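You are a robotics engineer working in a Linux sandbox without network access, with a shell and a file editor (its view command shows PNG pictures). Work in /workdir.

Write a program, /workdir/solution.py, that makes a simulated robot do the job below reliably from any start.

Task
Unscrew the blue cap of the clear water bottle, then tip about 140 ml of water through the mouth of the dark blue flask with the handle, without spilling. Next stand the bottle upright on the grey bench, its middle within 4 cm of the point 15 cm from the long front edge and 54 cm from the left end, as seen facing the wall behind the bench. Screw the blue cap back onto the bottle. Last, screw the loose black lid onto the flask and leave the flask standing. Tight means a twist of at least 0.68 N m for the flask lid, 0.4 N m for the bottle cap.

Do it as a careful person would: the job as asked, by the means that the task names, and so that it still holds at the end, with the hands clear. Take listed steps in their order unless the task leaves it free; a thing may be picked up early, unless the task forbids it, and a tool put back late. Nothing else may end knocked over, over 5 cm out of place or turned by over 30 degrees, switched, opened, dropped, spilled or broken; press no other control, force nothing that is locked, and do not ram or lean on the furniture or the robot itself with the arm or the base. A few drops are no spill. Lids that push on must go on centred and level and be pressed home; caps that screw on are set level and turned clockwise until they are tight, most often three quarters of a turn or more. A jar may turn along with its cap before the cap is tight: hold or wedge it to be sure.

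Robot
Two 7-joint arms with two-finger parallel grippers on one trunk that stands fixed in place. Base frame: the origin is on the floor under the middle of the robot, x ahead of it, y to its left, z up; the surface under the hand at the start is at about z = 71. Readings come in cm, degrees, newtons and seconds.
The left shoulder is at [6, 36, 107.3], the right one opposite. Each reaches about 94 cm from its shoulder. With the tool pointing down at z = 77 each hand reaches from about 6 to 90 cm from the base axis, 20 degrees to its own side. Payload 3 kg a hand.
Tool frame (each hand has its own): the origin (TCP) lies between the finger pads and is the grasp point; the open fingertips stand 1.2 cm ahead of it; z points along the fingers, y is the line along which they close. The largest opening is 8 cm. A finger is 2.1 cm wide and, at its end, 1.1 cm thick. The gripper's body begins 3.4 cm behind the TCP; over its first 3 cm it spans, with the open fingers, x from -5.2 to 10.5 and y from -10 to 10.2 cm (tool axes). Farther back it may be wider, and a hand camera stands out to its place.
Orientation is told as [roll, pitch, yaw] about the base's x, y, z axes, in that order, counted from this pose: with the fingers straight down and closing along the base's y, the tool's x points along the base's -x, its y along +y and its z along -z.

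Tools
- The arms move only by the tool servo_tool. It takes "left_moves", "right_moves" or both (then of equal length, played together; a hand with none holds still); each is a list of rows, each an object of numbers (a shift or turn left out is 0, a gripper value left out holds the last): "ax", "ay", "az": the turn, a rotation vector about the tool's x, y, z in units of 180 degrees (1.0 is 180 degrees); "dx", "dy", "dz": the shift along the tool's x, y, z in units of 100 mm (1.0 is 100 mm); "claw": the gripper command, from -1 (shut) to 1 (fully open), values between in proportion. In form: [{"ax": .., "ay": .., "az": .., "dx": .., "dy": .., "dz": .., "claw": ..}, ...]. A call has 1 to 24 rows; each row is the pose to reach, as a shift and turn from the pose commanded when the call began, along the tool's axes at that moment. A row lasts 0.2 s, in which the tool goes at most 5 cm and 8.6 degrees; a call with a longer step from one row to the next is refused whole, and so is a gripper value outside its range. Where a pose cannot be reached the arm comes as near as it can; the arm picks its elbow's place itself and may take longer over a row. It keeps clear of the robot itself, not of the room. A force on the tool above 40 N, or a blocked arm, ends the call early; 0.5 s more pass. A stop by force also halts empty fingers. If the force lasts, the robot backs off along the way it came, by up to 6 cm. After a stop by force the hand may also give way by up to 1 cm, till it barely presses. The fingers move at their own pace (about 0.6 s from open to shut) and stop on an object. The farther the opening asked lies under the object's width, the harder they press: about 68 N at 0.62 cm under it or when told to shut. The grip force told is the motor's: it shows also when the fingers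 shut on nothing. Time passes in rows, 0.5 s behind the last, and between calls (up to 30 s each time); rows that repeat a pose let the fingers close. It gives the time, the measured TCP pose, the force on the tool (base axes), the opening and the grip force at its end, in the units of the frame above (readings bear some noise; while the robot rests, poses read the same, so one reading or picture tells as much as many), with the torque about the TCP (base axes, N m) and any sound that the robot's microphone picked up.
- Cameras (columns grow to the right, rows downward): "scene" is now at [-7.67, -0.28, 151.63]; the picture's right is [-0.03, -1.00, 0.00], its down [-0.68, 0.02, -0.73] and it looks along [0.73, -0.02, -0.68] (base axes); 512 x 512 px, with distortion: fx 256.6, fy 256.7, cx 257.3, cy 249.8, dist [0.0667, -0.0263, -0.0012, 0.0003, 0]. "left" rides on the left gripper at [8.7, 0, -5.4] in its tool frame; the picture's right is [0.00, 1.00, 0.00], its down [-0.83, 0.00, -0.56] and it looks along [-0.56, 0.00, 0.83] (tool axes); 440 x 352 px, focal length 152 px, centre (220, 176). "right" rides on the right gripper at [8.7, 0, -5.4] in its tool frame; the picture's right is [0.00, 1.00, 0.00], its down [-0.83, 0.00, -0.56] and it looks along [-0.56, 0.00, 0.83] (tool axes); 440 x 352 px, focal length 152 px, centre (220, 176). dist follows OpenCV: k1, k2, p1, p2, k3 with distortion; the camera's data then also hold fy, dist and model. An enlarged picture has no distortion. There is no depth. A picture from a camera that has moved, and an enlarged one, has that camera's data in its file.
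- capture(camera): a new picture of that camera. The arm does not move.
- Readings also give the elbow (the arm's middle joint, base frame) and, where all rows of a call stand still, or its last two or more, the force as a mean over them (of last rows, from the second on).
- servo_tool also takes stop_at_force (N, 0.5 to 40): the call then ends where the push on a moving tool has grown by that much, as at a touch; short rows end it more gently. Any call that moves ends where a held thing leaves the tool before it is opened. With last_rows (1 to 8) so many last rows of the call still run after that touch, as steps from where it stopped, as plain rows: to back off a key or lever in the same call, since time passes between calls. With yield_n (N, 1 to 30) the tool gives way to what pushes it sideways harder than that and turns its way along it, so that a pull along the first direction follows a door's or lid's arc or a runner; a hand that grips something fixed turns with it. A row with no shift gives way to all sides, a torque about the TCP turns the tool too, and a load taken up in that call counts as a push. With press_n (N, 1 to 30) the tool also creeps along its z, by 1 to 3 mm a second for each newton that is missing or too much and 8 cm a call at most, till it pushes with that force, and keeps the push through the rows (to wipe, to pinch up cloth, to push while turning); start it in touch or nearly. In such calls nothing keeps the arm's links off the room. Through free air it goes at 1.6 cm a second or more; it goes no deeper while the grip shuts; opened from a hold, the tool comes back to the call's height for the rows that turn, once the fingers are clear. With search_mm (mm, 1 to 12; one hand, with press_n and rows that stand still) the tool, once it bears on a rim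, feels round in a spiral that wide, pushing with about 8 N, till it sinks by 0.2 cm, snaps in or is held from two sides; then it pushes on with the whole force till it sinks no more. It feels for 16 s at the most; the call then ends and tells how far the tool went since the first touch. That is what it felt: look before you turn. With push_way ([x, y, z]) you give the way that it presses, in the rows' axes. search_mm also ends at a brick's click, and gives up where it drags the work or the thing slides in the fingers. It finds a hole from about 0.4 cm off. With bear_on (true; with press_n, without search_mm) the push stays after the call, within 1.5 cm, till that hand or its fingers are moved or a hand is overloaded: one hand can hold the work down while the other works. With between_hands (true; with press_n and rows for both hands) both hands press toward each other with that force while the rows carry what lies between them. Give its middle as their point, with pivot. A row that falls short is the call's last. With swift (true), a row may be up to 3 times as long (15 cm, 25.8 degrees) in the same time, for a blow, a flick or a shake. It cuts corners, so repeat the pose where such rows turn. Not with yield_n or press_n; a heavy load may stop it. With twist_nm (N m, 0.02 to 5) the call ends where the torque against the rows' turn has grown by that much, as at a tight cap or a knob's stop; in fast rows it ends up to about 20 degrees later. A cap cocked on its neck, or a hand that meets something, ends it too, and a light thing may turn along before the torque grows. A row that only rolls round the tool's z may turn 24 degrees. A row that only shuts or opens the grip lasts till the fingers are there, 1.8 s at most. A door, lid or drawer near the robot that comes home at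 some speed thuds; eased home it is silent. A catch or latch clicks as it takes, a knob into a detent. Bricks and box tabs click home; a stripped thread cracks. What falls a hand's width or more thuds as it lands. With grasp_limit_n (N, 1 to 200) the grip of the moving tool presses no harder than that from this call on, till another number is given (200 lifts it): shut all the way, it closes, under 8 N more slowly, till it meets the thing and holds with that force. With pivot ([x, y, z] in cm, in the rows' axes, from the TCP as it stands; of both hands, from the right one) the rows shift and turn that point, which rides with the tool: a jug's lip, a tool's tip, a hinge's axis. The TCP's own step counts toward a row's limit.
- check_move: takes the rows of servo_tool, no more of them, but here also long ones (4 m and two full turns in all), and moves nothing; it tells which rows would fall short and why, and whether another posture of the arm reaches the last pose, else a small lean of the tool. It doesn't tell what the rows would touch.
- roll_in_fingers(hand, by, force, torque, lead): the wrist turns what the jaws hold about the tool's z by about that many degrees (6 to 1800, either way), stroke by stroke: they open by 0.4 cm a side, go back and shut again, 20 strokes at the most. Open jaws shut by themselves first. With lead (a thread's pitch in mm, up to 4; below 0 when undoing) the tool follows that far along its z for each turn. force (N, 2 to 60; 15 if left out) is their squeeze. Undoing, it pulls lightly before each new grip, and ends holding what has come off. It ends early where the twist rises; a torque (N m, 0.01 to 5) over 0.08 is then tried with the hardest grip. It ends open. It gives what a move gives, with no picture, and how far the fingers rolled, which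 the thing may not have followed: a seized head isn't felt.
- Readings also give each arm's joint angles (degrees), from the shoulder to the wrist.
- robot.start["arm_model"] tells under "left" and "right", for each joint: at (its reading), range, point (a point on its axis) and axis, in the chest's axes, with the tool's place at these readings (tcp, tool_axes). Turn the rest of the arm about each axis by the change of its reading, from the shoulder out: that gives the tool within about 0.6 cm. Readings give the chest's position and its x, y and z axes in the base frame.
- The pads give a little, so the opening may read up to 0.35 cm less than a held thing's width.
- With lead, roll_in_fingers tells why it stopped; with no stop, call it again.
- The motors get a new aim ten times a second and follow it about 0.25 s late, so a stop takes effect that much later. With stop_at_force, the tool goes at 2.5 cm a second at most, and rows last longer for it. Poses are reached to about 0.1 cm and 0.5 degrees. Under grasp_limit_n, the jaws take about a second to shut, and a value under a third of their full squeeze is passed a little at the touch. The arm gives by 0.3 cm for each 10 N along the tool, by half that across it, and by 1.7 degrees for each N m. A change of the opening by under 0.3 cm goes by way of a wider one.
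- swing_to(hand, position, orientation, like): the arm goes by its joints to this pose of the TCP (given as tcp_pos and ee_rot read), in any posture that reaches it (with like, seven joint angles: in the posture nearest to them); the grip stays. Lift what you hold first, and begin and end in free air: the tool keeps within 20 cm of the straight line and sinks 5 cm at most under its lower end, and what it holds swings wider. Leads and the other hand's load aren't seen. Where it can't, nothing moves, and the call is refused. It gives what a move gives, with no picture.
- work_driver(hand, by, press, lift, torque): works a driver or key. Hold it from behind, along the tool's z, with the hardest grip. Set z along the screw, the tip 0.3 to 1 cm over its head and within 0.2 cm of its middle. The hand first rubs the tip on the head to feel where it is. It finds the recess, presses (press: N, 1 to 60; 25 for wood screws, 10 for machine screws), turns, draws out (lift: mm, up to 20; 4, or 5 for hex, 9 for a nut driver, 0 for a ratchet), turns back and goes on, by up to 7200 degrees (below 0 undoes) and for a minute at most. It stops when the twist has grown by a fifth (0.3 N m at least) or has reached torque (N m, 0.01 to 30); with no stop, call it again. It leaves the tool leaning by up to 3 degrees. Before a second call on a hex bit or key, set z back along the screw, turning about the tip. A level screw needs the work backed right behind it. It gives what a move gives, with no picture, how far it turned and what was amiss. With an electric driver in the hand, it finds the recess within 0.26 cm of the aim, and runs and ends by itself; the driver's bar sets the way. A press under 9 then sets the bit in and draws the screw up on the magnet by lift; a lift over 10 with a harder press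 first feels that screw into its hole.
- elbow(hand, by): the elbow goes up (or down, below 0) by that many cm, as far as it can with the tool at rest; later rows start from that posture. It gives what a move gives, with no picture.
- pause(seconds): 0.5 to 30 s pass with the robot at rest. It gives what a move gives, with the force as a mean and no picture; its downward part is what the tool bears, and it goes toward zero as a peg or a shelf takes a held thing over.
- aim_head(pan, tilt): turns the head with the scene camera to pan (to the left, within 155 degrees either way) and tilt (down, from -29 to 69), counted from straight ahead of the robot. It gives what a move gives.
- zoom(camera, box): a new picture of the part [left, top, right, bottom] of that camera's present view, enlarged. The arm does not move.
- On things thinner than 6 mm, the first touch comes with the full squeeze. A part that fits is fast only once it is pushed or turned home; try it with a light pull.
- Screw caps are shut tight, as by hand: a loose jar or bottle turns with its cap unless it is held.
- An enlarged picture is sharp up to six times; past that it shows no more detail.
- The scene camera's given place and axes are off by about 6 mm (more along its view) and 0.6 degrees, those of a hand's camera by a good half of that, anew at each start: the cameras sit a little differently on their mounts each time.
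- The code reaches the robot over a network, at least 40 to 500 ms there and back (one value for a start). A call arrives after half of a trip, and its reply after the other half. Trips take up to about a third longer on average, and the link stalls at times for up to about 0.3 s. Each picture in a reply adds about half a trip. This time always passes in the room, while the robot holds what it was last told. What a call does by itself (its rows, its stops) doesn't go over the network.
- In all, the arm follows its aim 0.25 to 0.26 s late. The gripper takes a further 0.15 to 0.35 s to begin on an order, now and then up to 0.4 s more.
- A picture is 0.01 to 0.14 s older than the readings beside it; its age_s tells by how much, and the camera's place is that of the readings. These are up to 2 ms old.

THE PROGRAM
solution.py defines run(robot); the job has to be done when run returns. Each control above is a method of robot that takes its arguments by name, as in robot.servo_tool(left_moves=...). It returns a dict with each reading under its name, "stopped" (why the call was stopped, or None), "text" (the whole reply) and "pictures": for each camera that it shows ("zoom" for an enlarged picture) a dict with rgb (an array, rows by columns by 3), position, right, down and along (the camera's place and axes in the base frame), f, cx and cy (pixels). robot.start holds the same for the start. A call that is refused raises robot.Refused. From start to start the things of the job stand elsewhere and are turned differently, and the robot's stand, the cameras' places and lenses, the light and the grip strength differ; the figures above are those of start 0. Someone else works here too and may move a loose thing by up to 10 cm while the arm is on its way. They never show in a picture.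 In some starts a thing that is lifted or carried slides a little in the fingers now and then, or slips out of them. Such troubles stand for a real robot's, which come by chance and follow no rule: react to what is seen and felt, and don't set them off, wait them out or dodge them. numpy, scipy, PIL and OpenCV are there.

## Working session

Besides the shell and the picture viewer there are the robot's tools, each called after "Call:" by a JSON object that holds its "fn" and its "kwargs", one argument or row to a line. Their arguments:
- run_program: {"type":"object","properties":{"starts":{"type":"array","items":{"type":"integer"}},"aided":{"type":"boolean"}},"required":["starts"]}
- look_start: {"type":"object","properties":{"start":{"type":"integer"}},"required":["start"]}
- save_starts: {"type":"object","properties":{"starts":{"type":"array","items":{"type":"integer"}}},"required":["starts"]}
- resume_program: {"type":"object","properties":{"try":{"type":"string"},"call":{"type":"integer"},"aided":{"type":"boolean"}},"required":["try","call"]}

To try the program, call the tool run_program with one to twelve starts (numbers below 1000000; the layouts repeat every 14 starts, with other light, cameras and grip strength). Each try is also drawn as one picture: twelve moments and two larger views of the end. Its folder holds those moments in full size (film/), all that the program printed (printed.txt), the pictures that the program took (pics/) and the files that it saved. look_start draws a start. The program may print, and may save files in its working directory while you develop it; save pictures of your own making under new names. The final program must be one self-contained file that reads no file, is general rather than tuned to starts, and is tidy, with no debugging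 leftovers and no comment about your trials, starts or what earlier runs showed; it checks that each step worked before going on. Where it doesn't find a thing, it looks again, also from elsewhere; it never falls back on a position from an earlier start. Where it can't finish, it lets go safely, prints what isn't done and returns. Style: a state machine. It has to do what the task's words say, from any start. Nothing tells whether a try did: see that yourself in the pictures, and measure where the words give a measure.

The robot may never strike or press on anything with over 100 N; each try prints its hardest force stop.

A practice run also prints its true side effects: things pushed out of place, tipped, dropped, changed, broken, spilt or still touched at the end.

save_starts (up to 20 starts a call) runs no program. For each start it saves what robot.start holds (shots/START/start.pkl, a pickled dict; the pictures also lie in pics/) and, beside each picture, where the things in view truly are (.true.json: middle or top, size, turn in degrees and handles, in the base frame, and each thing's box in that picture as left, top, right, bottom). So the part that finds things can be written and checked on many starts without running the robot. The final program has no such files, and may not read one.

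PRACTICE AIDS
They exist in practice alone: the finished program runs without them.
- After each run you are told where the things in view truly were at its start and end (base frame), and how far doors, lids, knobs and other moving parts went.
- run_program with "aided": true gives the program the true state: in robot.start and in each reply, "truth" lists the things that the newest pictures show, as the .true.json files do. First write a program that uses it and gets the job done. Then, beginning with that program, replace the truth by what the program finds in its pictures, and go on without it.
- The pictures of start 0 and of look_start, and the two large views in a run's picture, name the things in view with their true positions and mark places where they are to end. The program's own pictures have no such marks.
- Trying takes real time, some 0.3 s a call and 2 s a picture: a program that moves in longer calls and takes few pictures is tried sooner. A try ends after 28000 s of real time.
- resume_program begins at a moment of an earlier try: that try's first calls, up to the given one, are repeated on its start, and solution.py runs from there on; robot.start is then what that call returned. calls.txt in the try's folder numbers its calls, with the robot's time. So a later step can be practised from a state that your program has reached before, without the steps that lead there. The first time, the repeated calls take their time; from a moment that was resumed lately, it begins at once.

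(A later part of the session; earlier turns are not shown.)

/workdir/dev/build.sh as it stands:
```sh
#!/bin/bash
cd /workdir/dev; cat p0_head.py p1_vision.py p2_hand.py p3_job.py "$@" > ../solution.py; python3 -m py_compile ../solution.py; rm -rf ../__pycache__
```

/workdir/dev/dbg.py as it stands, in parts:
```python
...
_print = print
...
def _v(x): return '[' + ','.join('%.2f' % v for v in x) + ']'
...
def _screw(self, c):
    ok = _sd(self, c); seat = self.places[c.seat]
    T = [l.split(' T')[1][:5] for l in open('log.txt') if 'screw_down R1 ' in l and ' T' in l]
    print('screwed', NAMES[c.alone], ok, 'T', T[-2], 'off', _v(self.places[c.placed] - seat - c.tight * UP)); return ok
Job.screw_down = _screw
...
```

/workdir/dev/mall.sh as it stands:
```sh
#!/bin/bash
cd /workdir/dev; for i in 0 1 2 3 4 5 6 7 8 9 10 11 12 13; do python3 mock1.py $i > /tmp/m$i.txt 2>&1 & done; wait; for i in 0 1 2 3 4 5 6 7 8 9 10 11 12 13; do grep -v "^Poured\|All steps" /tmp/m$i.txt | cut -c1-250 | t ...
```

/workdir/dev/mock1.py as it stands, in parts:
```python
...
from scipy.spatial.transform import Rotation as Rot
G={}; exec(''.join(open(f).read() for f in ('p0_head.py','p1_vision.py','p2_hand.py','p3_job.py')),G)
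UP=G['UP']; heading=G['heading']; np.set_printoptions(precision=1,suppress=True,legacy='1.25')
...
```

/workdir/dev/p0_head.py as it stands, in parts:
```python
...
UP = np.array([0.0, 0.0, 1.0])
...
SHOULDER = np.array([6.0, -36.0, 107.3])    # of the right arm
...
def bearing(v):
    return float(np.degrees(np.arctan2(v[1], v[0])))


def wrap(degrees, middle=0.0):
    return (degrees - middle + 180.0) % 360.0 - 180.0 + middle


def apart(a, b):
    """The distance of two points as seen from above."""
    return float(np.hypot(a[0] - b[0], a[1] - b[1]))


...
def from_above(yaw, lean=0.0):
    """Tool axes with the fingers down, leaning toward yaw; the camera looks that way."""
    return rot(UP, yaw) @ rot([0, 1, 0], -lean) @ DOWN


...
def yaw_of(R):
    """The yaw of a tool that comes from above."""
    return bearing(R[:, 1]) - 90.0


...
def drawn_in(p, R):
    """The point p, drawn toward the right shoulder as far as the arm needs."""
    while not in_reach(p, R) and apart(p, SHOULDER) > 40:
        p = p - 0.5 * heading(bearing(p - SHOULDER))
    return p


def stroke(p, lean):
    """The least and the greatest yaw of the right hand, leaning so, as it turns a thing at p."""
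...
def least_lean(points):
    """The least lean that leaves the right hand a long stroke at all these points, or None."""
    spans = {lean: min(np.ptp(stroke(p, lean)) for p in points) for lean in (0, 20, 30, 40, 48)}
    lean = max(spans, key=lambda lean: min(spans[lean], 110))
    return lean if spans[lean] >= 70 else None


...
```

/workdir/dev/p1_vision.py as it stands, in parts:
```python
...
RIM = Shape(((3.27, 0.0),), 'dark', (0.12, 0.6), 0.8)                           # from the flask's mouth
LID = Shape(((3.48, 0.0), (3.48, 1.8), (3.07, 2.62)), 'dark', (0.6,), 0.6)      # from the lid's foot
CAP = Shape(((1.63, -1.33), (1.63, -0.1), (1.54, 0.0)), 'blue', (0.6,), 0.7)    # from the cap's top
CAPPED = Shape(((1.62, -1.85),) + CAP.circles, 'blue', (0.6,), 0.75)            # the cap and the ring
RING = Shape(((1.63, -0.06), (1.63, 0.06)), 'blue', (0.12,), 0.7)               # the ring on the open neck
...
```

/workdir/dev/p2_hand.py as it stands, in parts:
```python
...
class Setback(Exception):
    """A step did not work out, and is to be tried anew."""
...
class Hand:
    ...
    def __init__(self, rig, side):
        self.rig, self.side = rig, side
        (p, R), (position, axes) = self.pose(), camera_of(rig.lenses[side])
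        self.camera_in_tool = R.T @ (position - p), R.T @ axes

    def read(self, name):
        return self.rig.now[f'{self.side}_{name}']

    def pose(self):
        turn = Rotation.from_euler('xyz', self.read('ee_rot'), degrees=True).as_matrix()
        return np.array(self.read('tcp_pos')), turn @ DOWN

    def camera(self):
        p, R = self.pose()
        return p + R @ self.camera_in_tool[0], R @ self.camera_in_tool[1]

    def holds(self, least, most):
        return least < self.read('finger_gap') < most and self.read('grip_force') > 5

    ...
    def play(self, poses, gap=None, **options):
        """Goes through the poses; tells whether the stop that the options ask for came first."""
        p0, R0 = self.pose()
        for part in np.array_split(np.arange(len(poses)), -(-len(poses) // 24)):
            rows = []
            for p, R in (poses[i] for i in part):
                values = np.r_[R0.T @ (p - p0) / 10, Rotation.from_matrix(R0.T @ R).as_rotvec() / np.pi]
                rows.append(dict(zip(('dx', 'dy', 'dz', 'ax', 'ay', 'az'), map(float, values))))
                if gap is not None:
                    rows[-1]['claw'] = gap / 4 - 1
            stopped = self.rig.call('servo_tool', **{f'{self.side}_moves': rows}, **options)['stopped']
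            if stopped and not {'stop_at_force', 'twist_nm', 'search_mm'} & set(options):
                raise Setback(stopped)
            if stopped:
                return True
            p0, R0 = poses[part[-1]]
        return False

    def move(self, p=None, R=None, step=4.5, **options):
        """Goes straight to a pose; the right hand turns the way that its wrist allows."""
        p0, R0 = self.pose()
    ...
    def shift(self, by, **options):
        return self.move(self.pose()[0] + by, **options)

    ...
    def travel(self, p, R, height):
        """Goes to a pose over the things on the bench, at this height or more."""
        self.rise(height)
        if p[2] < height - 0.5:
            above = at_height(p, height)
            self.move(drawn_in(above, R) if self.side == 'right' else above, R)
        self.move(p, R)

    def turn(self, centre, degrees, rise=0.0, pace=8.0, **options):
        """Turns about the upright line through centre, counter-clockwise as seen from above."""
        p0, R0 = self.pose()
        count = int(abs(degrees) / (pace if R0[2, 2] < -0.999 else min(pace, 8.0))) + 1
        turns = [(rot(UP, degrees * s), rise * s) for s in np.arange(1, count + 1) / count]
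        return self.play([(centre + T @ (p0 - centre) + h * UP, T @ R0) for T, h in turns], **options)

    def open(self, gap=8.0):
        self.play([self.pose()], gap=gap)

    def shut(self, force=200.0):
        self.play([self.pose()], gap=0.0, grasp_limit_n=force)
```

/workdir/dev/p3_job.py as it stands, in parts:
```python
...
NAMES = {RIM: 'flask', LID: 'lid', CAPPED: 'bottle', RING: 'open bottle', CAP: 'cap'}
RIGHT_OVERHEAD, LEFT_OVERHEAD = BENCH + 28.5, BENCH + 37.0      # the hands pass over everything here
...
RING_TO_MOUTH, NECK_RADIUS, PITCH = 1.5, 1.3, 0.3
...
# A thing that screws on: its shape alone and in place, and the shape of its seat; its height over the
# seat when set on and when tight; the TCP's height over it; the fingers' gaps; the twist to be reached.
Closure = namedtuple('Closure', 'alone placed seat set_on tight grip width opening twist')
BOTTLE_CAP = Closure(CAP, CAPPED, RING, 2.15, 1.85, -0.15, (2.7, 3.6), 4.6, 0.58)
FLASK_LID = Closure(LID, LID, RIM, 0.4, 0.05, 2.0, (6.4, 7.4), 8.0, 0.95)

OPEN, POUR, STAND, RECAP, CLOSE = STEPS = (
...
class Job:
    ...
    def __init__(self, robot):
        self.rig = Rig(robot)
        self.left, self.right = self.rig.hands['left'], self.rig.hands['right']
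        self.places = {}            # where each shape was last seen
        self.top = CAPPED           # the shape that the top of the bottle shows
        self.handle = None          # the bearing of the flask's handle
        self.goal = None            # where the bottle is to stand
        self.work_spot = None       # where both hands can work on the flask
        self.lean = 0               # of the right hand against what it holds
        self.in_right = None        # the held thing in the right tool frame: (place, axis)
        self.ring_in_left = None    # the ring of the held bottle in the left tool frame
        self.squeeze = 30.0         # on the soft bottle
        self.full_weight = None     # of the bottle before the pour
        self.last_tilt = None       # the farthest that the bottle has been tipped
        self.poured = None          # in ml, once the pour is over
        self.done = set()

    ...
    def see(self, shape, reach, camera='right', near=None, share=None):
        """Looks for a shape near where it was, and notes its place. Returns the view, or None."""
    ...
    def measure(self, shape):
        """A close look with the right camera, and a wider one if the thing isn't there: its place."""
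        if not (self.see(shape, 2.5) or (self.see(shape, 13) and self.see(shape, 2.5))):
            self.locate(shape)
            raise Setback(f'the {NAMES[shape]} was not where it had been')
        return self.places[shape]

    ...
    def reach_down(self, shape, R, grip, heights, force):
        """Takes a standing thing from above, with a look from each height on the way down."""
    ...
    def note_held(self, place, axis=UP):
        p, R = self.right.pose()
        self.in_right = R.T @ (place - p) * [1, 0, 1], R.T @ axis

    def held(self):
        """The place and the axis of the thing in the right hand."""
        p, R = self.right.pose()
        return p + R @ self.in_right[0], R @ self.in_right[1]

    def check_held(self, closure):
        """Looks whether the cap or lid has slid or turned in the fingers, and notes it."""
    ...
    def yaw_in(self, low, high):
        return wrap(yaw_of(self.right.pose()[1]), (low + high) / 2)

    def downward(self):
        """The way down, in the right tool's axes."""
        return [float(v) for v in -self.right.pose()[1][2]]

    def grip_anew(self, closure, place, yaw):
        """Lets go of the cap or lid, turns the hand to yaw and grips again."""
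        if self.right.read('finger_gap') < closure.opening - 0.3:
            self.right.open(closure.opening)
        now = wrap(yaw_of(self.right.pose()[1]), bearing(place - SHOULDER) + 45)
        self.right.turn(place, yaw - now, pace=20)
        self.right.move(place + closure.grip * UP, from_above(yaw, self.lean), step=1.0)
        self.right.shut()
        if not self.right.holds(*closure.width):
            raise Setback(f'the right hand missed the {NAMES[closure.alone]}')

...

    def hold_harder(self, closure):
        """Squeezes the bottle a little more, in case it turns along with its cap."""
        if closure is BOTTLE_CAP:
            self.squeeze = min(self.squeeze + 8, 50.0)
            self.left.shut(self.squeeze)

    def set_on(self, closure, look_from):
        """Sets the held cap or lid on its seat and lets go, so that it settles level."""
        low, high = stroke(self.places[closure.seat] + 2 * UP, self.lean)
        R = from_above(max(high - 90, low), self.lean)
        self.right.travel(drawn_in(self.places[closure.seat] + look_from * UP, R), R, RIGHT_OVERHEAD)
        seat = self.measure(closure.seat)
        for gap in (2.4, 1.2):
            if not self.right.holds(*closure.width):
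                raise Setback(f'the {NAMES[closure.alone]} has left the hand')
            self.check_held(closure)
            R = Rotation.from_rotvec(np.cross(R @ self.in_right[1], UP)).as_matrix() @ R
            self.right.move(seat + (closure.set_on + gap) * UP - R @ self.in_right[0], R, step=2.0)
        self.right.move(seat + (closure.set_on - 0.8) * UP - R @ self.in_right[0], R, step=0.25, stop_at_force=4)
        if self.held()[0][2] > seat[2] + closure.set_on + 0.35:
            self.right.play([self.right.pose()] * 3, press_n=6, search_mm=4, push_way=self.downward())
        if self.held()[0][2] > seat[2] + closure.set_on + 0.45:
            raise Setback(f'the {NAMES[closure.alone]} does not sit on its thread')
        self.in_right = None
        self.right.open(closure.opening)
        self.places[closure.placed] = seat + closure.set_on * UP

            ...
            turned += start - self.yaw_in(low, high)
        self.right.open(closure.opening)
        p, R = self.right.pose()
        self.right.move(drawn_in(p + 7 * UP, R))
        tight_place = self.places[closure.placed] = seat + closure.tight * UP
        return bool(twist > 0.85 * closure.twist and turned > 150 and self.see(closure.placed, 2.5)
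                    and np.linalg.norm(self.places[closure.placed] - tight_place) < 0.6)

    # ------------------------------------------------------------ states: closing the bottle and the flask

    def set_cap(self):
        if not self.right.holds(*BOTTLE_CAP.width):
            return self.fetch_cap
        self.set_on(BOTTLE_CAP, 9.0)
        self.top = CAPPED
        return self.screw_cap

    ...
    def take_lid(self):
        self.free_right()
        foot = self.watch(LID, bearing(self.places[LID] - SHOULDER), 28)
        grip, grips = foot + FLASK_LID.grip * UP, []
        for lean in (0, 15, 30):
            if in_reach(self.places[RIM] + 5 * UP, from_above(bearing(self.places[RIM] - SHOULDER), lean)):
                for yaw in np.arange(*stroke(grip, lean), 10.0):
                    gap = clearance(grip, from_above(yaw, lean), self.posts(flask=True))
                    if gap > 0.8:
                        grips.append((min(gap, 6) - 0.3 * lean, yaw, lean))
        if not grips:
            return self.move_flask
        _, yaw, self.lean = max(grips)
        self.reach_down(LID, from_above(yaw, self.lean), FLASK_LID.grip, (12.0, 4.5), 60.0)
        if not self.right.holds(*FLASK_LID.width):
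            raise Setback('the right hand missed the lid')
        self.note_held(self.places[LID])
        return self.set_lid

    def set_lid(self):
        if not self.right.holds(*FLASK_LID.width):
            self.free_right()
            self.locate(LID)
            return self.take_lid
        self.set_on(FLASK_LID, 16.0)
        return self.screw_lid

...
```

```bash
cd /workdir; for s in 0 2 3 11; do echo "== $s"; awk '/^seat/{f=1} f' runs/010_start$s/log.txt | grep -v "grip_anew R[0-9]*  \[" | head -24 | cut -c1-170; done
```

```text
== 0
seat [53.66 -6.73 88.  ] [53.87 -6.72 88.17]
147 t184  R9  [53.56,-6.59,91.58] y130 l0.4 F[-0.1,-0.4,-0.8] T0.00 g6.79/60 
148 t186  R10 stop=4 [53.67,-6.68,90.50] y130 l0.5 F[0.7,0.3,-0.3] T0.02 g6.79/60 STOP8 
case (0, 0, 1)
down [0.04,0.03,0.50] tilt 0 yaw -60.0 tcp [0.01,0.05,2.50] [0.7, 0.3, -0.3] 0.02 6.79
150 t188  R1  [53.66,-6.79,90.49] y130 l0.2 F[0.31,0.12,-0.04] T0.01 g8.00/0 
free [0.04,0.03,0.50] tilt 0 yaw -60.0 tcp [0.00,-0.06,2.49] [0.4, -0.1, 0.1] 0.01 8.0
152 t189  R3  [53.75,-6.67,90.39] y130 l0.2 F[-0.7,-0.7,0.5] T-0.01 g8.00/0 
153 t190  R1 gras=200.0 [53.70,-6.63,90.39] y129 l0.1 F[-0.5,-0.58,0.18] T0.01 g6.79/68 
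grip [0.14,0.03,0.50] tilt 0 yaw -60.0 tcp [0.04,0.10,2.39] [-0.9, 0.3, 0.7] 0.01 6.79
155 t193  R9 pres=6 twis=0.2 [53.90,-6.62,90.32] y45 l0.3 F[-2.0,-1.1,6.3] T-0.01 g6.79/67 
turn [0.24,0.03,0.40] tilt 0 yaw -144.0 tcp [0.24,0.11,2.32] [-2.0, -1.1, 6.3] -0.01 6.79
157 t196  R9 pres=6 twis=0.2 [53.89,-6.84,90.23] y-40 l0.5 F[-0.6,-3.5,5.5] T0.03 g6.79/68 
turn [0.14,-0.07,0.30] tilt 0 yaw 130.0 tcp [0.23,-0.11,2.23] [-0.6, -3.5, 5.5] 0.03 6.79
159 t197  R1  [53.89,-6.86,90.23] y-40 l0.5 F[-0.18,-0.3,-0.01] T0.03 g8.00/0 
free [0.14,-0.17,0.30] tilt 0 yaw 130.0 tcp [0.23,-0.13,2.23] [0.0, 0.5, 0.0] 0.03 8.0
   least_lean 0
163 t203 screw_down>grip_anew R1 gras=200.0 [53.70,-6.86,90.37] y211 l0.2 F[-0.09,0.07,-0.01] T0.00 g6.80/67 
164 t207 screw_down R14 pres=6 twis=0.2 [53.69,-6.66,90.23] y71 l0.6 F[2.8,-1.2,5.7] T0.01 g6.80/67 
165 t209 screw_down R13 pres=6 twis=0.2 [53.81,-6.58,90.16] y21 l0.7 F[0.3,1.6,0.6] T-0.33 g6.80/67 STOP7 
166 t210 screw_down R1  [53.79,-6.60,90.15] y19 l0.7 F[-0.5,0.1,-0.7] T0.41 g6.80/67 
167 t210 screw_down R1  [53.72,-6.63,90.15] y16 l0.5 F[0.2,2.3,0.3] T0.50 g6.80/67 
168 t211 screw_down R1  [53.71,-6.64,90.14] y12 l0.4 F[0.0,3.3,-0.2] T0.61 g6.80/67 
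169 t212 screw_down R1  [53.78,-6.56,90.14] y9 l0.6 F[-1.3,2.8,0.9] T0.78 g6.80/67 
== 2
seat [49.21 -1.5  88.  ] [49.3  -1.57 88.05]
57 t89  R9  [48.53,-1.32,91.63] y130 l0.1 F[-0.4,0.3,-0.4] T-0.01 g6.77/60 
58 t92  R10 stop=4 [48.93,-1.06,90.06] y130 l0.4 F[-0.3,-1.0,-0.3] T0.02 g6.77/60 STOP10
case (0.5, 0, 1)
down [-0.21,0.40,0.10] tilt 0 yaw -60.0 tcp [-0.28,0.44,2.06] [-0.3, -1.0, -0.3] 0.02 6.77
60 t94  R1  [48.83,-1.06,90.07] y130 l0.2 F[-0.04,-0.14,-0.12] T0.00 g8.00/0 
free [-0.31,0.40,0.10] tilt 0 yaw -60.0 tcp [-0.38,0.44,2.07] [-0.4, 0.7, -0.4] 0.0 8.0
62 t95  R3  [48.94,-1.04,90.35] y130 l0.2 F[0.0,0.0,-0.1] T0.02 g8.00/0 
63 t97  R1 gras=200.0 [48.93,-1.06,90.31] y130 l0.2 F[-0.06,-0.18,0.03] T0.00 g6.77/68 
grip [-0.31,0.50,0.10] tilt 0 yaw -60.0 tcp [-0.28,0.44,2.31] [-0.3, -0.4, -0.4] 0.0 6.77
65 t100  R9 pres=6 twis=0.2 [48.87,-1.02,90.32] y45 l0.4 F[-1.0,-2.3,7.2] T0.06 g6.77/68 
turn [-0.31,0.50,0.10] tilt 0 yaw -145.0 tcp [-0.34,0.48,2.32] [-1.0, -2.3, 7.2] 0.06 6.77
67 t103  R9 pres=6 twis=0.2 [48.92,-1.02,90.29] y-40 l0.3 F[-0.6,-1.1,5.8] T0.00 g6.77/68 
turn [-0.31,0.50,0.10] tilt 0 yaw 130.0 tcp [-0.29,0.48,2.29] [-0.6, -1.1, 5.8] 0.0 6.77
69 t105  R1  [48.92,-1.05,90.29] y-40 l0.3 F[-0.08,-0.04,0.13] T-0.02 g8.03/0 
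free [-0.31,0.40,0.10] tilt 0 yaw 130.0 tcp [-0.29,0.45,2.29] [-0.7, 0.0, 0.5] -0.02 8.03
   least_lean 0
73 t112 screw_down>grip_anew R1 gras=200.0 [49.14,-1.46,90.36] y218 l0.2 F[-0.08,-0.07,-0.01] T-0.01 g7.07/68 
74 t115 screw_down R14 pres=6 twis=0.2 [49.32,-1.52,90.36] y78 l0.2 F[-1.3,-1.3,5.5] T0.01 g7.07/68 
75 t118 screw_down R13 pres=6 twis=0.2 [49.14,-1.56,90.32] y-51 l0.4 F[-1.2,0.6,5.4] T0.01 g7.07/68 
79 t126 screw_down>grip_anew R1 gras=200.0 [49.24,-1.50,90.26] y128 l0.4 F[-0.07,-0.26,0.11] T0.03 g7.05/68 
80 t130 screw_down R18 pres=6 twis=0.2 [49.22,-1.47,90.26] y-52 l0.5 F[-0.1,-2.3,7.9] T0.09 g7.05/68 
84 t138 screw_down>grip_anew R1 gras=200.0 [49.13,-1.54,90.07] y129 l0.4 F[-0.09,-0.12,0.21] T0.02 g7.11/67 
85 t142 screw_down R18 pres=6 twis=0.2 [49.39,-1.52,90.07] y-52 l0.6 F[1.0,-0.8,6.8] T0.05 g7.11/69 
== 3
seat [48.88 -0.81 88.  ] [48.99 -0.96 88.07]
76 t120  R9  [48.29,-0.21,91.56] y130 l0.3 F[-0.2,0.7,-0.1] T0.00 g6.75/60 
77 t122  R10 stop=4 [48.42,-0.17,90.17] y130 l0.3 F[-0.3,0.3,1.0] T-0.02 g6.75/60 STOP9 
case (0.8, 0, 1)
down [-0.48,0.71,0.10] tilt 0 yaw -60.0 tcp [-0.46,0.64,2.17] [-0.3, 0.3, 1.0] -0.02 6.75
79 t124  R1  [48.42,-0.16,90.17] y130 l0.3 F[-0.07,-0.1,0.19] T-0.03 g8.00/0 
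free [-0.48,0.71,0.10] tilt 0 yaw -60.0 tcp [-0.46,0.65,2.17] [0.2, 0.3, -1.4] -0.03 8.0
81 t126  R3  [48.30,-0.06,90.46] y130 l0.3 F[-0.4,0.0,-0.4] T0.02 g8.00/0 
82 t127  R1 gras=200.0 [48.31,-0.05,90.45] y130 l0.3 F[0.06,0.1,0.15] T0.02 g6.77/68 
grip [-0.48,0.71,0.10] tilt 0 yaw -60.0 tcp [-0.57,0.76,2.45] [0.4, 0.2, -0.2] 0.02 6.77
84 t130  R9 pres=6 twis=0.2 [48.53,0.02,90.43] y45 l0.4 F[1.0,-1.6,6.3] T-0.01 g6.77/67 
turn [-0.38,0.71,0.10] tilt 0 yaw -145.0 tcp [-0.35,0.83,2.43] [1.0, -1.6, 6.3] -0.01 6.77
86 t133  R9 pres=6 twis=0.2 [48.51,-0.27,90.43] y-40 l0.4 F[1.9,-1.5,3.4] T0.06 g6.77/68 
turn [-0.48,0.61,0.10] tilt 0 yaw 130.0 tcp [-0.37,0.54,2.43] [1.9, -1.5, 3.4] 0.06 6.77
88 t135  R1  [48.51,-0.31,90.43] y-40 l0.4 F[0.18,0.19,0.25] T-0.03 g7.99/0 
free [-0.48,0.51,0.10] tilt 0 yaw 130.0 tcp [-0.37,0.50,2.43] [0.8, 0.1, 0.1] -0.03 7.99
   least_lean 0
REFUSED servo_tool row 1 steps farther than a row can; nothing moved
Traceback (most recent call last):
  File "solution.py", line 1252, in run
    _S['job'] = Job(robot); _body(_S['job'])
                            ~~~~~^^^^^^^^^^^
  File "solution.py", line 1293, in _body
    job.screw_down(FLASK_LID); say('end')
== 11
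seat [48.88 -1.31 88.  ] [48.92 -1.49 88.04]
64 t90  R9  [48.59,-0.90,91.50] y130 l7.6 F[-0.3,-0.1,-0.5] T0.01 g6.81/59 
65 t92  R10 stop=4 [48.65,-0.86,90.67] y130 l8.0 F[0.1,0.8,-0.6] T0.03 g6.81/59 STOP6 
case (0.3, 8, 1)
down [-0.28,0.51,0.80] tilt 8 yaw -60.0 tcp [-0.23,0.45,2.67] [0.1, 0.8, -0.6] 0.03 6.81
67 t93  R1  [48.65,-0.96,90.69] y130 l8.0 F[-0.06,0.08,0.21] T0.05 g7.98/0 
free [-0.18,0.41,0.10] tilt 0 yaw -60.0 tcp [-0.23,0.35,2.69] [0.2, -1.1, 0.1] 0.05 7.98
69 t95  R4  [48.73,-0.94,90.41] y130 l0.2 F[0.7,0.0,0.3] T0.03 g7.98/0 
70 t96  R1 gras=200.0 [48.73,-0.94,90.41] y130 l0.1 F[-0.03,0.03,0.09] T0.01 g6.77/59 
grip [-0.18,0.41,0.10] tilt 0 yaw -60.0 tcp [-0.15,0.37,2.41] [0.5, -0.6, -0.7] 0.01 6.77
72 t99  R9 pres=6 twis=0.2 [48.66,-0.87,90.37] y45 l0.0 F[-1.3,-1.1,7.2] T0.00 g6.77/59 
turn [-0.18,0.41,0.10] tilt 0 yaw -145.0 tcp [-0.22,0.44,2.37] [-1.3, -1.1, 7.2] 0.0 6.77
74 t101  R9 pres=6 twis=0.2 [48.74,-0.85,90.39] y-40 l0.2 F[-0.6,-0.6,5.2] T0.01 g6.77/60 
turn [-0.18,0.41,0.10] tilt 0 yaw 130.0 tcp [-0.14,0.46,2.39] [-0.6, -0.6, 5.2] 0.01 6.77
76 t103  R1  [48.74,-0.87,90.39] y-40 l0.2 F[0.17,0.2,0.33] T0.00 g8.01/0 
free [-0.18,0.41,0.10] tilt 0 yaw 129.0 tcp [-0.14,0.44,2.39] [0.0, 0.4, -0.2] 0.0 8.01
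   least_lean 0
80 t109 screw_down>grip_anew R1 gras=200.0 [48.89,-1.28,90.33] y218 l0.2 F[0.07,0.11,-0.01] T-0.03 g7.13/59 
81 t112 screw_down R14 pres=6 twis=0.2 [48.94,-1.32,90.33] y78 l0.2 F[-0.3,-0.9,7.1] T0.04 g7.13/59 
82 t116 screw_down R13 pres=6 twis=0.2 [48.90,-1.30,90.33] y-51 l0.4 F[-0.4,-0.8,8.1] T0.01 g7.13/59 
86 t123 screw_down>grip_anew R1 gras=200.0 [48.82,-1.32,90.17] y128 l0.1 F[0.05,-0.08,0.19] T0.00 g7.11/59 
87 t127 screw_down R18 pres=6 twis=0.2 [48.99,-1.26,90.17] y-51 l0.2 F[1.0,-1.2,7.6] T0.00 g7.11/59 
91 t134 screw_down>grip_anew R1 gras=200.0 [48.89,-1.32,90.17] y129 l0.1 F[-0.01,-0.04,-0.01] T0.01 g7.14/59 
92 t138 screw_down R18 pres=6 twis=0.2 [48.94,-1.26,90.16] y-51 l0.3 F[-1.5,-1.3,7.0] T0.02 g7.14/59 
```

```bash
cd /workdir/dev; cat > x2.py <<'EOF'
def _body(job):
    h = job.right; rig = job.rig
    cmd = [*h.pose()]
    out = []
    oc = rig.call
    def call(control, **a):
        r = oc(control, **a)
        if 'right_moves' in a:
            row = a['right_moves'][-1]
            cmd[0] = cmd[0] + cmd[1] @ np.array([row['dx'], row['dy'], row['dz']]) * 10
            cmd[1] = cmd[1] @ Rotation.from_rotvec(np.array([row['ax'], row['ay'], row['az']]) * np.pi).as_matrix()
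        return r
    rig.call = call
    def say(w, p, R):
        q, Q = h.pose()
        _print(w, 'err', _v(q - p), '%.2f' % np.degrees(np.linalg.norm(Rotation.from_matrix(Q @ R.T).as_rotvec())), 'meas-cmd', _v(q - cmd[0]))
    for p, yaw in (((55, -5, 103.), 130), ((50, -2, 102.), 210)):
        p = np.array(p); R = from_above(yaw)
        h.move(p, R); say('far', p, R)
        rig.call('pause', seconds=1.0); say('pause', p, R)
        h.play([h.pose()]); say('hold', p, R)
        for k in range(3):
            h.play([(p, R)]); say('fix', p, R)
        for k in range(2):
            p = p - 1.0 * UP; h.move(p, R, step=0.25, stop_at_force=4); say('down', p, R)
        for k in range(3):
            p = p - 0.3 * UP; h.play([(p, R)], stop_at_force=4); say('step', p, R)
EOF
./build.sh dbg.py x2.py
```

```text
(no output)
```

Call:
{"fn": "run_program", "kwargs": {
  "starts": [0,3],
  "aided": true
}}

```text
start 0: the program ran to its end; ended at 30 s after 22 calls; force stops 0; side effects: none; picture: runs/011_start0/film.png
truly, at the start (base frame, cm): water bottle middle [65.5, 16.9, 82.5], turned 157.0 degrees; flask middle [52.1, 3.5, 79.5], turned 13.0 degrees; bench front top [60.0, -1.0, 71.0], turned -90.0 degrees; bottle cap middle [65.5, 16.9, 93.6], turned 157.0 degrees; flask lid middle [59.0, -22.9, 72.8], turned -90.0 degrees
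truly, at the end (base frame, cm): water bottle middle [65.5, 16.9, 82.5], turned 157.0 degrees; flask middle [52.1, 3.5, 79.5], turned 13.0 degrees; bench front top [60.0, -1.0, 71.0], turned -90.0 degrees; bottle cap middle [65.5, 16.9, 93.6], turned 157.0 degrees; flask lid middle [59.0, -22.9, 72.8], turned -90.0 degrees; mobile phone middle [80.3, 15.0, 71.5], turned -20.0 degrees
truly, parts that move: right front corner flap turns from 0 (shut) to 90 (open) degrees: 0 at the start, 0 to 0 on the way, 0 at the end; front wall turns from 0 (shut) to 90 (open) degrees: 0 at the start, 0 to 0 on the way, 0 at the end
far err [0.02,-0.02,-0.06] 0.30 meas-cmd [0.02,-0.02,-0.06]
pause err [0.06,-0.02,-0.08] 0.22 meas-cmd [0.06,-0.02,-0.08]
hold err [0.06,-0.02,-0.08] 0.22 meas-cmd [0.06,-0.02,-0.08]
fix err [-0.03,-0.02,0.05] 0.36 meas-cmd [0.03,-0.04,-0.03]
fix err [-0.06,0.09,-0.07] 0.22 meas-cmd [-0.03,0.05,-0.10]
fix err [0.07,-0.01,0.03] 0.22 meas-cmd [0.04,0.04,-0.07]
down err [0.05,-0.02,0.03] 0.32 meas-cmd [0.08,0.02,-0.04]
down err [-0.06,-0.02,-0.02] 0.32 meas-cmd [0.02,-0.01,-0.06]
step err [-0.07,-0.01,0.03] 0.22 meas-cmd [-0.04,-0.02,-0.03]
step err [0.05,-0.03,0.03] 0.22 meas-cmd [0.01,-0.05,0.00]
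step err [0.01,-0.01,-0.09] 0.20 meas-cmd [0.02,-0.06,-0.09]
far err [0.01,0.04,0.06] 0.30 meas-cmd [0.03,-0.02,-0.03]
pause err [0.00,0.04,0.05] 0.24 meas-cmd [0.02,-0.02,-0.04]
hold err [0.00,0.05,0.05] 0.24 meas-cmd [0.02,-0.01,-0.04]
fix err [0.01,0.04,0.04] 0.37 meas-cmd [0.03,0.03,0.00]
fix err [-0.07,-0.03,-0.02] 0.46 meas-cmd [-0.04,0.00,-0.02]
fix err [0.06,-0.02,-0.01] 0.24 meas-cmd [0.02,-0.02,-0.03]
down err [0.00,0.09,0.04] 0.30 meas-cmd [0.02,0.08,0.01]
down err [0.03,-0.06,-0.02] 0.30 meas-cmd [0.05,0.02,-0.01]
step err [-0.01,0.06,-0.05] 0.24 meas-cmd [0.04,0.08,-0.06]
step err [0.01,-0.05,0.07] 0.24 meas-cmd [0.05,0.03,0.01]
step err [-0.02,-0.07,-0.03] 0.54 meas-cmd [0.03,-0.04,-0.02]

sim 29 real 38

start 3: the program ran to its end; ended at 33 s after 22 calls; force stops 0; side effects: none; picture: runs/011_start3/film.png
truly, at the start (base frame, cm): water bottle middle [61.1, 18.4, 82.5], turned 27.0 degrees; flask middle [49.3, 3.0, 79.5], turned -83.0 degrees; bench front top [55.0, 4.0, 71.0], turned -90.0 degrees; bottle cap middle [61.1, 18.4, 93.6], turned 27.0 degrees
truly, at the end (base frame, cm): water bottle middle [61.1, 18.4, 82.5], turned 27.0 degrees; flask middle [49.3, 3.0, 79.5], turned -83.0 degrees; bench front top [55.0, 4.0, 71.0], turned -90.0 degrees; bottle cap middle [61.1, 18.4, 93.6], turned 27.0 degrees; flask lid middle [54.0, -17.9, 72.8], turned -90.0 degrees; marker cap middle [70.0, -28.9, 72.0], turned 179.0 degrees; right front corner flap middle [85.2, -1.8, 74.0], turned to 0.0 degrees (shut 0.0, open 90.0); mobile phone middle [75.3, 20.0, 71.5], turned -20.0 degrees; front wall middle [85.0, 8.2, 74.0], turned to 0.0 degrees (shut 0.0, open 90.0)
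truly, parts that move: right front corner flap turns from 0 (shut) to 90 (open) degrees: 0 at the start, 0 to 0 on the way, 0 at the end; front wall turns from 0 (shut) to 90 (open) degrees: 0 at the start, 0 to 0 on the way, 0 at the end
far err [0.03,0.10,0.02] 0.25 meas-cmd [0.03,0.10,0.02]
pause err [0.03,0.10,0.02] 0.14 meas-cmd [0.03,0.10,0.02]
hold err [0.03,0.10,0.02] 0.14 meas-cmd [0.03,0.10,0.02]
fix err [-0.04,-0.04,0.00] 0.14 meas-cmd [-0.01,0.06,0.02]
fix err [0.03,-0.03,-0.02] 0.14 meas-cmd [0.02,0.03,0.00]
fix err [0.05,0.07,-0.03] 0.58 meas-cmd [0.07,0.10,-0.03]
down err [0.05,-0.09,0.08] 0.46 meas-cmd [0.12,0.01,0.05]
down err [-0.11,-0.01,-0.07] 0.14 meas-cmd [0.00,0.00,-0.02]
step err [-0.01,0.01,0.03] 0.14 meas-cmd [-0.01,0.01,0.01]
step err [-0.02,0.00,0.11] 0.14 meas-cmd [-0.02,0.01,0.12]
step err [-0.02,0.02,-0.08] 0.51 meas-cmd [-0.04,0.03,0.04]
far err [0.01,-0.02,0.03] 0.44 meas-cmd [-0.03,0.03,0.05]
pause err [0.00,-0.03,0.00] 0.37 meas-cmd [-0.04,0.02,0.02]
hold err [0.00,-0.03,0.00] 0.37 meas-cmd [-0.04,0.02,0.02]
fix err [0.01,0.05,-0.07] 0.46 meas-cmd [-0.03,0.07,-0.05]
fix err [0.01,-0.04,0.00] 0.54 meas-cmd [-0.02,0.02,-0.05]
fix err [0.00,-0.04,0.00] 0.33 meas-cmd [-0.02,-0.02,-0.05]
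down err [0.02,0.00,0.12] 0.22 meas-cmd [0.00,-0.02,0.07]
down err [-0.05,0.11,0.00] 0.22 meas-cmd [-0.04,0.09,0.07]
step err [-0.06,0.00,-0.02] 0.32 meas-cmd [-0.10,0.09,0.05]
step err [0.07,-0.10,0.10] 0.32 meas-cmd [-0.03,-0.01,0.15]
step err [-0.06,0.00,-0.02] 0.22 meas-cmd [-0.09,-0.01,0.13]

sim 32 real 44
```

```bash
cd /workdir/dev; python3 - <<'EOF'
import re
def sub(path, old, new, count=1):
    s = open(path).read()
    assert s.count(old) >= 1, (path, old)
    assert count != 1 or s.count(old) == 1, (path, old, s.count(old))
    open(path, 'w').write(s.replace(old, new))
H='p2_hand.py'; J='p3_job.py'
sub(H, """        self.camera_in_tool = R.T @ (position - p), R.T @ axes
""", """        self.camera_in_tool = R.T @ (position - p), R.T @ axes
        self.aimed = None       # where the latest rows ended, if nothing cut them short
""")
sub(H, """    def camera(self):
""", """    def commanded(self):
        \"\"\"The pose that the rows count from; the arm misses it a little at each move.\"\"\"
        p, R = self.pose()
        if self.aimed is not None and np.linalg.norm(self.aimed - p) < 0.3:
            p = p + 0.7 * (self.aimed - p)
        return p, R

    def camera(self):
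""")
sub(H, """        p0, R0 = self.pose()
        for part in""", """        p0, R0 = self.commanded()
        self.aimed = None
        for part in""")
sub(H, """            p0, R0 = poses[part[-1]]
        return False
""", """            p0, R0 = poses[part[-1]]
        if 'press_n' not in options:
            self.aimed = p0
        return False
""")
sub(H, """        p0, R0 = self.pose()
        p, R = p0 if""", """        p0, R0 = self.commanded()
        p, R = p0 if""")
sub(H, "return self.move(self.pose()[0] + by, **options)", "return self.move(self.commanded()[0] + by, **options)")
sub(H, """        p0, R0 = self.pose()
        count = int(abs(degrees) / (pace if R0[2, 2] < -0.999 else min(pace, 8.0))) + 1
""", """        p0, R0 = self.commanded()
        only_rolls = R0[2, 2] < -np.cos(np.radians(1.3)) and apart(p0, centre) < 0.3
        count = int(abs(degrees) / (pace if only_rolls else 8.0)) + 1
""")
sub(H, "self.play([self.pose()], gap=gap)", "self.play([self.commanded()], gap=gap)")
sub(H, "self.play([self.pose()], gap=0.0, grasp_limit_n=force)", "self.play([self.commanded()], gap=0.0, grasp_limit_n=force)")

sub(J, """# seat when set on and when tight; the TCP's height over it; the fingers' gaps; the twist to be reached.
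Closure = namedtuple('Closure', 'alone placed seat set_on tight grip width opening twist')
BOTTLE_CAP = Closure(CAP, CAPPED, RING, 2.15, 1.85, -0.15, (2.7, 3.6), 4.6, 0.58)
FLASK_LID = Closure(LID, LID, RIM, 0.4, 0.05, 2.0, (6.4, 7.4), 8.0, 0.95)
""", """# seat when set on and when tight; the TCP's height over it; the fingers' gap when they hold it, when
# they hold it by its round wall alone, and when they are clear of it; the twist to be reached.
Closure = namedtuple('Closure', 'alone placed seat set_on tight grip width wall opening twist')
BOTTLE_CAP = Closure(CAP, CAPPED, RING, 2.15, 1.85, -0.15, (2.7, 3.6), (2.7, 3.6), 4.6, 0.58)
FLASK_LID = Closure(LID, LID, RIM, 0.45, 0.1, 1.9, (6.4, 7.4), (6.4, 6.88), 8.0, 0.95)
""")
s = open(J).read()
a = s.index("    def grip_anew(self"); b = s.index("    def hold_harder(self")
s = s[:a] + '''    def grip_anew(self, closure, place, yaw, aside):
        """Lets go of the cap or lid and grips it at yaw, or farther aside if the lid's bar is in the way."""
        centre = place + closure.grip * UP
        for yaw in (yaw, yaw + aside, yaw + 2 * aside):
            if self.right.read('finger_gap') < closure.opening - 0.3:
                self.right.open(closure.opening)
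            now = wrap(yaw_of(self.right.pose()[1]), bearing(place - SHOULDER) + 45)
            if abs(yaw - now) > 3:
                self.right.move(centre, from_above(now, self.lean), step=1.0)
                self.right.turn(place, yaw - now, pace=20)
            self.right.move(centre, from_above(yaw, self.lean), step=1.0)
            self.right.shut()
            if self.right.holds(*closure.wall):
                return
        raise Setback(f'the right hand missed the {NAMES[closure.alone]}')

    def take_off(self, closure):
        """Turns the cap or lid counter-clockwise till it lifts off."""
        low, high = stroke(self.places[closure.placed], self.lean)
        aside = min((high - low) / 3, 50.0)
        self.right.open(min(closure.opening + 0.9, 8.0))
        self.reach_down(closure.placed, from_above(low, self.lean), closure.grip, (7.0, 2.7), 200.0)
        place, turned = self.places[closure.placed], 0.0
        if not self.right.holds(*closure.wall):
            self.grip_anew(closure, place, low + aside, aside / 2)
        for needed in (330.0, 480.0, 720.0):
            while turned < needed:
                if self.yaw_in(low, high) > high - 10:
                    self.grip_anew(closure, place + PITCH * min(turned / 360, 1) * UP, max(high - 180, low), aside)
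                by = min(high - self.yaw_in(low, high), needed - turned)
                self.right.turn(place, by, rise=PITCH * by / 360, pace=12)
                turned += by
            self.note_held(place + PITCH * UP)
            p, R = self.right.commanded()
            if not self.right.shift(2.2 * UP, step=0.4, stop_at_force=6):
                self.right.move(drawn_in(p + 7.2 * UP, R))
                return
            self.right.move(p, R)
            self.hold_harder(closure)
        raise Setback(f'the {NAMES[closure.alone]} did not come off')

''' + s[b:]
a = s.index("    def set_on(self"); b = s.index("    # ------------------------------------------------------------ states: closing")
s = s[:a] + '''    def set_on(self, closure, height, backs):
        """Sets the held cap or lid on its seat and lets go, so that it settles level.

        The seat is first looked at from this height, with the hand turned back from the end of its
        stroke by each of backs; the errors of opposite views cancel.
        """
        low, high = stroke(self.places[closure.seat] + 2 * UP, self.lean)
        sightings = []
        for back in backs:
            R = from_above(max(high - back, low), self.lean)
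            self.right.travel(drawn_in(self.places[closure.seat] + height * UP, R), R, RIGHT_OVERHEAD)
            sightings.append(self.measure(closure.seat))
        if apart(sightings[0], sightings[-1]) > 0.7:
            raise Setback(f'the {NAMES[closure.seat]} has been moved')
        seat = self.places[closure.seat] = np.mean(sightings, axis=0)
        for gap in (2.4, 1.2):
            if not self.right.holds(*closure.width):
                raise Setback(f'the {NAMES[closure.alone]} has left the hand')
            self.check_held(closure)
            R = Rotation.from_rotvec(np.cross(R @ self.in_right[1], UP)).as_matrix() @ R
            self.right.move(seat + (closure.set_on + gap) * UP - R @ self.in_right[0], R, step=2.0)
        self.right.move(seat + (closure.set_on - 0.8) * UP - R @ self.in_right[0], R, step=0.2, stop_at_force=4)
        if closure is BOTTLE_CAP and self.held()[0][2] > seat[2] + closure.set_on + 0.35:
            self.right.play([self.right.commanded()] * 3, press_n=6, search_mm=4, push_way=self.downward())
        if self.held()[0][2] > seat[2] + closure.set_on + (0.45 if closure is BOTTLE_CAP else 0.8):
            raise Setback(f'the {NAMES[closure.alone]} does not sit on its thread')
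        self.in_right = None
        self.right.open(closure.opening)
        self.places[closure.placed] = seat + closure.set_on * UP

    def screw_down(self, closure):
        """Turns the cap or lid clockwise till it is tight; tells whether it then sits as it should."""
        seat = self.places[closure.seat]
        self.lean = least_lean([seat + 2 * UP]) or 0
        low, high = stroke(seat + 2 * UP, self.lean)
        aside = -min((high - low) / 3, 50.0)
        self.grip_anew(closure, seat + closure.set_on * UP, high, aside)
        turned, twist, nudges = 0.0, 0.0, 0
        while twist < closure.twist and turned < 620 and nudges < 24:
            if self.yaw_in(low, high) < low + 3:
                sunk = min(PITCH * turned / 360, closure.set_on - closure.tight)
                self.grip_anew(closure, seat + (closure.set_on - sunk) * UP, min(low + 180, high), aside)
            start = self.yaw_in(low, high)
            if twist < 0.13:
                snug = self.right.turn(seat, low - start, pace=10, press_n=6, push_way=self.downward(), twist_nm=0.2)
                twist = 0.25 if snug else 0.0
            else:
                self.right.turn(seat, -float(np.clip(9 * (closure.twist - twist), 1.5, 3.5)))
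                twist, nudges = self.right.read('ft_torque')[2], nudges + 1
                if nudges in (10, 17):
                    self.hold_harder(closure)
            turned += start - self.yaw_in(low, high)
        self.right.open(closure.opening)
        p, R = self.right.pose()
        self.right.move(drawn_in(p + 7 * UP, R))
        tight_place = self.places[closure.placed] = seat + closure.tight * UP
        return bool(twist > 0.85 * closure.twist and turned > 150 and self.see(closure.placed, 2.5)
                    and np.linalg.norm(self.places[closure.placed] - tight_place) < 0.6)

''' + s[b:]
open(J, 'w').write(s)
sub(J, "self.set_on(BOTTLE_CAP, 9.0)", "self.set_on(BOTTLE_CAP, 9.0, (90,))")
sub(J, "self.set_on(FLASK_LID, 16.0)", "self.set_on(FLASK_LID, 16.0, (180, 0))")
sub(J, """                        grips.append((min(gap, 6) - 0.3 * lean, yaw, lean))
""", """                        grips.append((gap - 0.3 * lean - 20 * (abs(wrap(2 * (yaw - self.bar))) < 90), yaw, lean))
""")
sub(J, """        if not self.right.holds(*FLASK_LID.width):
            raise Setback('the right hand missed the lid')
""", """        if not self.right.holds(*FLASK_LID.wall):
            self.bar = yaw
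            raise Setback("the right hand did not get hold of the lid's wall")
""")
sub(J, """        self.goal = None            # where""", """        self.bar = np.nan           # the yaw at which the fingers met the bar of the lid
        self.goal = None            # where""")
D='dbg.py'
sub(D, "'T', T[-2], 'off'", "'T', T[-2:-1], 'off'")
EOF
cat mock1.py | head -80; ./mall.sh
```

```text
import sys,os,numpy as np,kin,types
from scipy.spatial.transform import Rotation as Rot
G={}; exec(''.join(open(f).read() for f in ('p0_head.py','p1_vision.py','p2_hand.py','p3_job.py')),G)
UP=G['UP']; heading=G['heading']; np.set_printoptions(precision=1,suppress=True,legacy='1.25')
class Mock:
    class Refused(Exception): pass
    def __init__(s,i,moves=()):
        s.start=kin.load(i); T=kin.truth(i); s.front=f=np.array(T['bench front']['top']); t=T['flask']
        b=np.array(T['water bottle']['centre']); F=np.array(t['centre'])-2.1*heading(t['yaw']); F[2]=88
        s.o=dict(bottle=[b+10*UP,np.eye(3)],cap=[b+11.85*UP,np.eye(3)],flask=[F,G['rot'](UP,t['yaw'])],lid=[f+[-1,-21.9,0],np.eye(3)])
        s.t=0; s.arm={h:kin.Arm(s.start,h) for h in('left','right')}; s.q={h:s.arm[h].at.copy() for h in s.arm}
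        s.gap={h:8. for h in s.arm}; s.held={h:None for h in s.arm}; s.turn=dict(cap=270.,lid=-1.); s.ml=250; s.notes=set(); s.moves=list(moves); s.gaps={}
    def note(s,k,*a):
        if k not in s.notes: s.notes.add(k); print('   MOCK',k,*a)
    def reply(s,**k):
        r=dict(stopped=None,text='time_s',time_s=round(s.t,1),pictures={})
        for h in s.arm:
            p,R,_,_=s.arm[h].fk(s.q[h]); r[h+'_tcp_pos']=list(map(float,np.round(p,2))); r[h+'_ee_rot']=Rot.from_matrix(R@kin.DOWN).as_euler('xyz',degrees=True).round(1)
            w=0.15+s.ml*.00981 if s.held[h]=='bottle' else 0
            r[h+'_ft_force']=r[h+'_mean force']=[0,0,-w]; r[h+'_finger_gap']=s.gap[h]; r[h+'_grip_force']=30 if s.held[h] else 0; r[h+'_joint angles']=s.q[h]
            r[h+'_ft_torque']=[0,0,max(0,s.turn.get(s.held[h],0)-250)*0.03]
        r.update(k); return r
    def balls(s,h):
        p,R,pts,ax=s.arm[h].fk(s.q[h]); B=G['HAND_BALLS'][:-2]
        fl=p-10.7*R[:,2]; j7=p-21*R[:,2]
        segs=[(pts[1],pts[2],6.5),(pts[2],pts[3],6.5),(pts[3],pts[5],6),(pts[5],j7,5.5),(j7,fl,4.7)]
        C=np.concatenate([np.linspace(a,b,8) for a,b,r in segs]+[p+B[:,:3]@R.T]); r=np.r_[np.repeat([x[2] for x in segs],8),B[:,3]]
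        return C,r
    def gap2(s):
        (a,ra),(b,rb)=s.balls('left'),s.balls('right'); d=np.linalg.norm(a[:,None]-b,axis=2)-ra[:,None]-rb
        d[40:,40:]+=5.5
        i,j=np.unravel_index(d.argmin(),d.shape); return d.min(),min(i//8,5),min(j//8,5)
    def aim_head(s,**k): return s.reply()
    def pause(s,seconds): s.t+=seconds; return s.reply()
    def capture(s,camera): s.t+=.25; return s.reply(pictures={camera:s.start['pictures'][camera]})
    def servo_tool(s,left_moves=None,right_moves=None,**k):
        h='left' if left_moves else 'right'; rows=left_moves or right_moves; assert 1<=len(rows)<=24
        p0,R0,_,_=s.arm[h].fk(s.q[h]); pp,Rp=p0,R0; stop=None; n=s.held[h]
        for r in rows:
            p=p0+R0@[r.get(a,0)*10 for a in('dx','dy','dz')]; R=R0@Rot.from_rotvec([r.get(a,0)*np.pi for a in('ax','ay','az')]).as_matrix()
            w=np.degrees(Rot.from_matrix(Rp.T@R).as_rotvec())
            if np.linalg.norm(p-pp)>5 or np.linalg.norm(w)>(24 if np.hypot(*w[:2])<0.5 else 8.6): raise s.Refused('long row %s %s'%(p-pp,w))
            s.q[h],e,a=s.arm[h].ik(p,R,s.q[h],it=14,centre=0.1); s.t+=.2
            if e>0.3 or a>1: s.note(('short',h,s.state),p,round(e,1),round(a,1),s.q[h].round())
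            D=R@Rp.T; zz=pp[2]
            g=s.gap2()
            if g[0]<s.gaps.get(s.state,(99,))[0]: s.gaps[s.state]=g
            for m in ([n] if n else [])+(['cap'] if n=='bottle' and s.turn['cap']>=0 else []):
                s.o[m]=[p+D@(s.o[m][0]-pp),D@s.o[m][1]]
            pp,Rp=p,R
            for m,rad,top in (('bottle',3.25,1.85),('flask',3.25,0)):
                if m not in s.held.values() or s.held[h]!=m:
                    B=G['HAND_BALLS']; G['HAND_BALLS']=B[2:]; c=G['clearance'](p,R,[(s.o[m][0]+top*UP,rad if h=='left' or m=='flask' else 1.7)]); G['HAND_BALLS']=B
                    if c<-0.2 and s.o[m][1][2,2]>.99: s.note(('hit',h,m,s.state),p,round(c,1))
            if n in s.turn:
                seat=s.o['bottle' if n=='cap' else 'flask'][0]; d=s.o[n][0]-seat
                if np.hypot(*d[:2])<.3 and d[2]<(2.25 if n=='cap' else .5) or s.turn[n]>=0:
                    s.turn[n]=max(s.turn[n],0)-np.degrees(Rot.from_matrix(D).as_rotvec()[2])-(0.05 if D[0,1]<1e-3 and p[2]>zz else 0)
                    if 'stop_at_force' in k and (s.turn[n]>1 or d[2]<(2.15 if n=='cap' else .4)): stop='force'; break
                    if 'twist_nm' in k and s.turn[n]>255: stop='twist'; break
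            if n in('bottle','flask') and 'stop_at_force' in k and s.o[n][0][2]<(92.5 if n=='bottle' else 88): stop='force'; break
            if n=='bottle' and s.turn['cap']<0:
                s.ml=min(s.ml,250-22*(np.degrees(np.arccos(min(1,s.o[n][1][2,2])))-87.5))
            for mv in list(s.moves):
                if mv[0]==s.state and np.linalg.norm(s.o[mv[1]][0]-p)<20:
                    s.moves.remove(mv)
                    for m in [mv[1]]+(['cap'] if mv[1]=='bottle' else []): s.o[m][0]=s.o[m][0]+[*mv[2],0]
        if 'claw' in rows[-1]:
            s.gap[h]=(rows[-1]['claw']+1)*4; s.held[h]=None; s.t+=.8
            if s.gap[h]<1:
                c=[m for m in(('cap','lid','flask') if h=='right' else ('bottle','flask')) if np.linalg.norm((s.o[m][0]-p)*[1,1,.3 if h=='right' else 0])<1]
                s.held[h]=c[0] if c else None; s.gap[h]=dict(cap=3.1,lid=6.8,flask=6.5,bottle=6.2).get(s.held[h],0)
        s.t+=0.8
        return s.reply(stopped=stop)
def go(i,moves=()):
    M=Mock(i,moves)
    def look(rig,cam,point,radius):
        M.t+=.7; return types.SimpleNamespace(position=np.array([-8,0,151.]) if cam=='scene' else rig.hands[cam].camera()[0],point=point,radius=radius)
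    def bf(view,shape,guesses,**o):
        n={G['RIM']:'flask',G['LID']:'lid',G['CAP']:'cap',G['CAPPED']:'cap',G['RING']:'bottle'}[shape]; p,R=M.o[n]
== start 0 ()     end 433 set_lid:3(45) screw_lid:3(45) 
== start 1 ()     end 418 unscrew_cap:7(25) set_lid:3(45) screw_lid:3(45) 
== start 2 ()     end 418 unscrew_cap:6(25) set_lid:3(45) screw_lid:3(45) 
== start 3 ()     end 416 set_lid:3(45) screw_lid:3(45) 
== start 4 ()    MOCK ('short', 'left', 'inspect') [ 39.1  13.5 103.9] 0.6 0.6 [  -1.  -28.   16.  173.  127.   75. -149.]     end 421 unscrew_cap:5(25) set_lid:4(45) screw_lid:3(45) 
== start 5 ()     end 457 unscrew_cap:5(25) set_cap:7(25) set_lid:3(45) screw_lid:3(45) 
== start 6 ()     end 421 unscrew_cap:7(25) set_lid:3(45) screw_lid:3(45) 
== start 7 ()     end 467 unscrew_cap:6(25) set_cap:7(25) set_lid:3(45) screw_lid:3(45) 
== start 8 ()     end 449 unscrew_cap:5(25) lift_bottle:6(25) pour:7(25) set_lid:3(45) screw_lid:3(45) 
== start 9 ()     end 420 unscrew_cap:5(25) set_lid:3(45) screw_lid:3(45) 
== start 10 ()     end 433 set_lid:3(45) screw_lid:3(45) 
== start 11 ()     end 417 unscrew_cap:6(25) set_lid:3(45) screw_lid:3(45) 
== start 12 ()     end 419 unscrew_cap:6(25) set_lid:3(45) screw_lid:3(45) 
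== start 13 ()     end 419 unscrew_cap:6(25) set_lid:3(45) screw_lid:3(45) 
```

```bash
cd /workdir/dev; ./build.sh dbg.py
```

```text
(no output)
```

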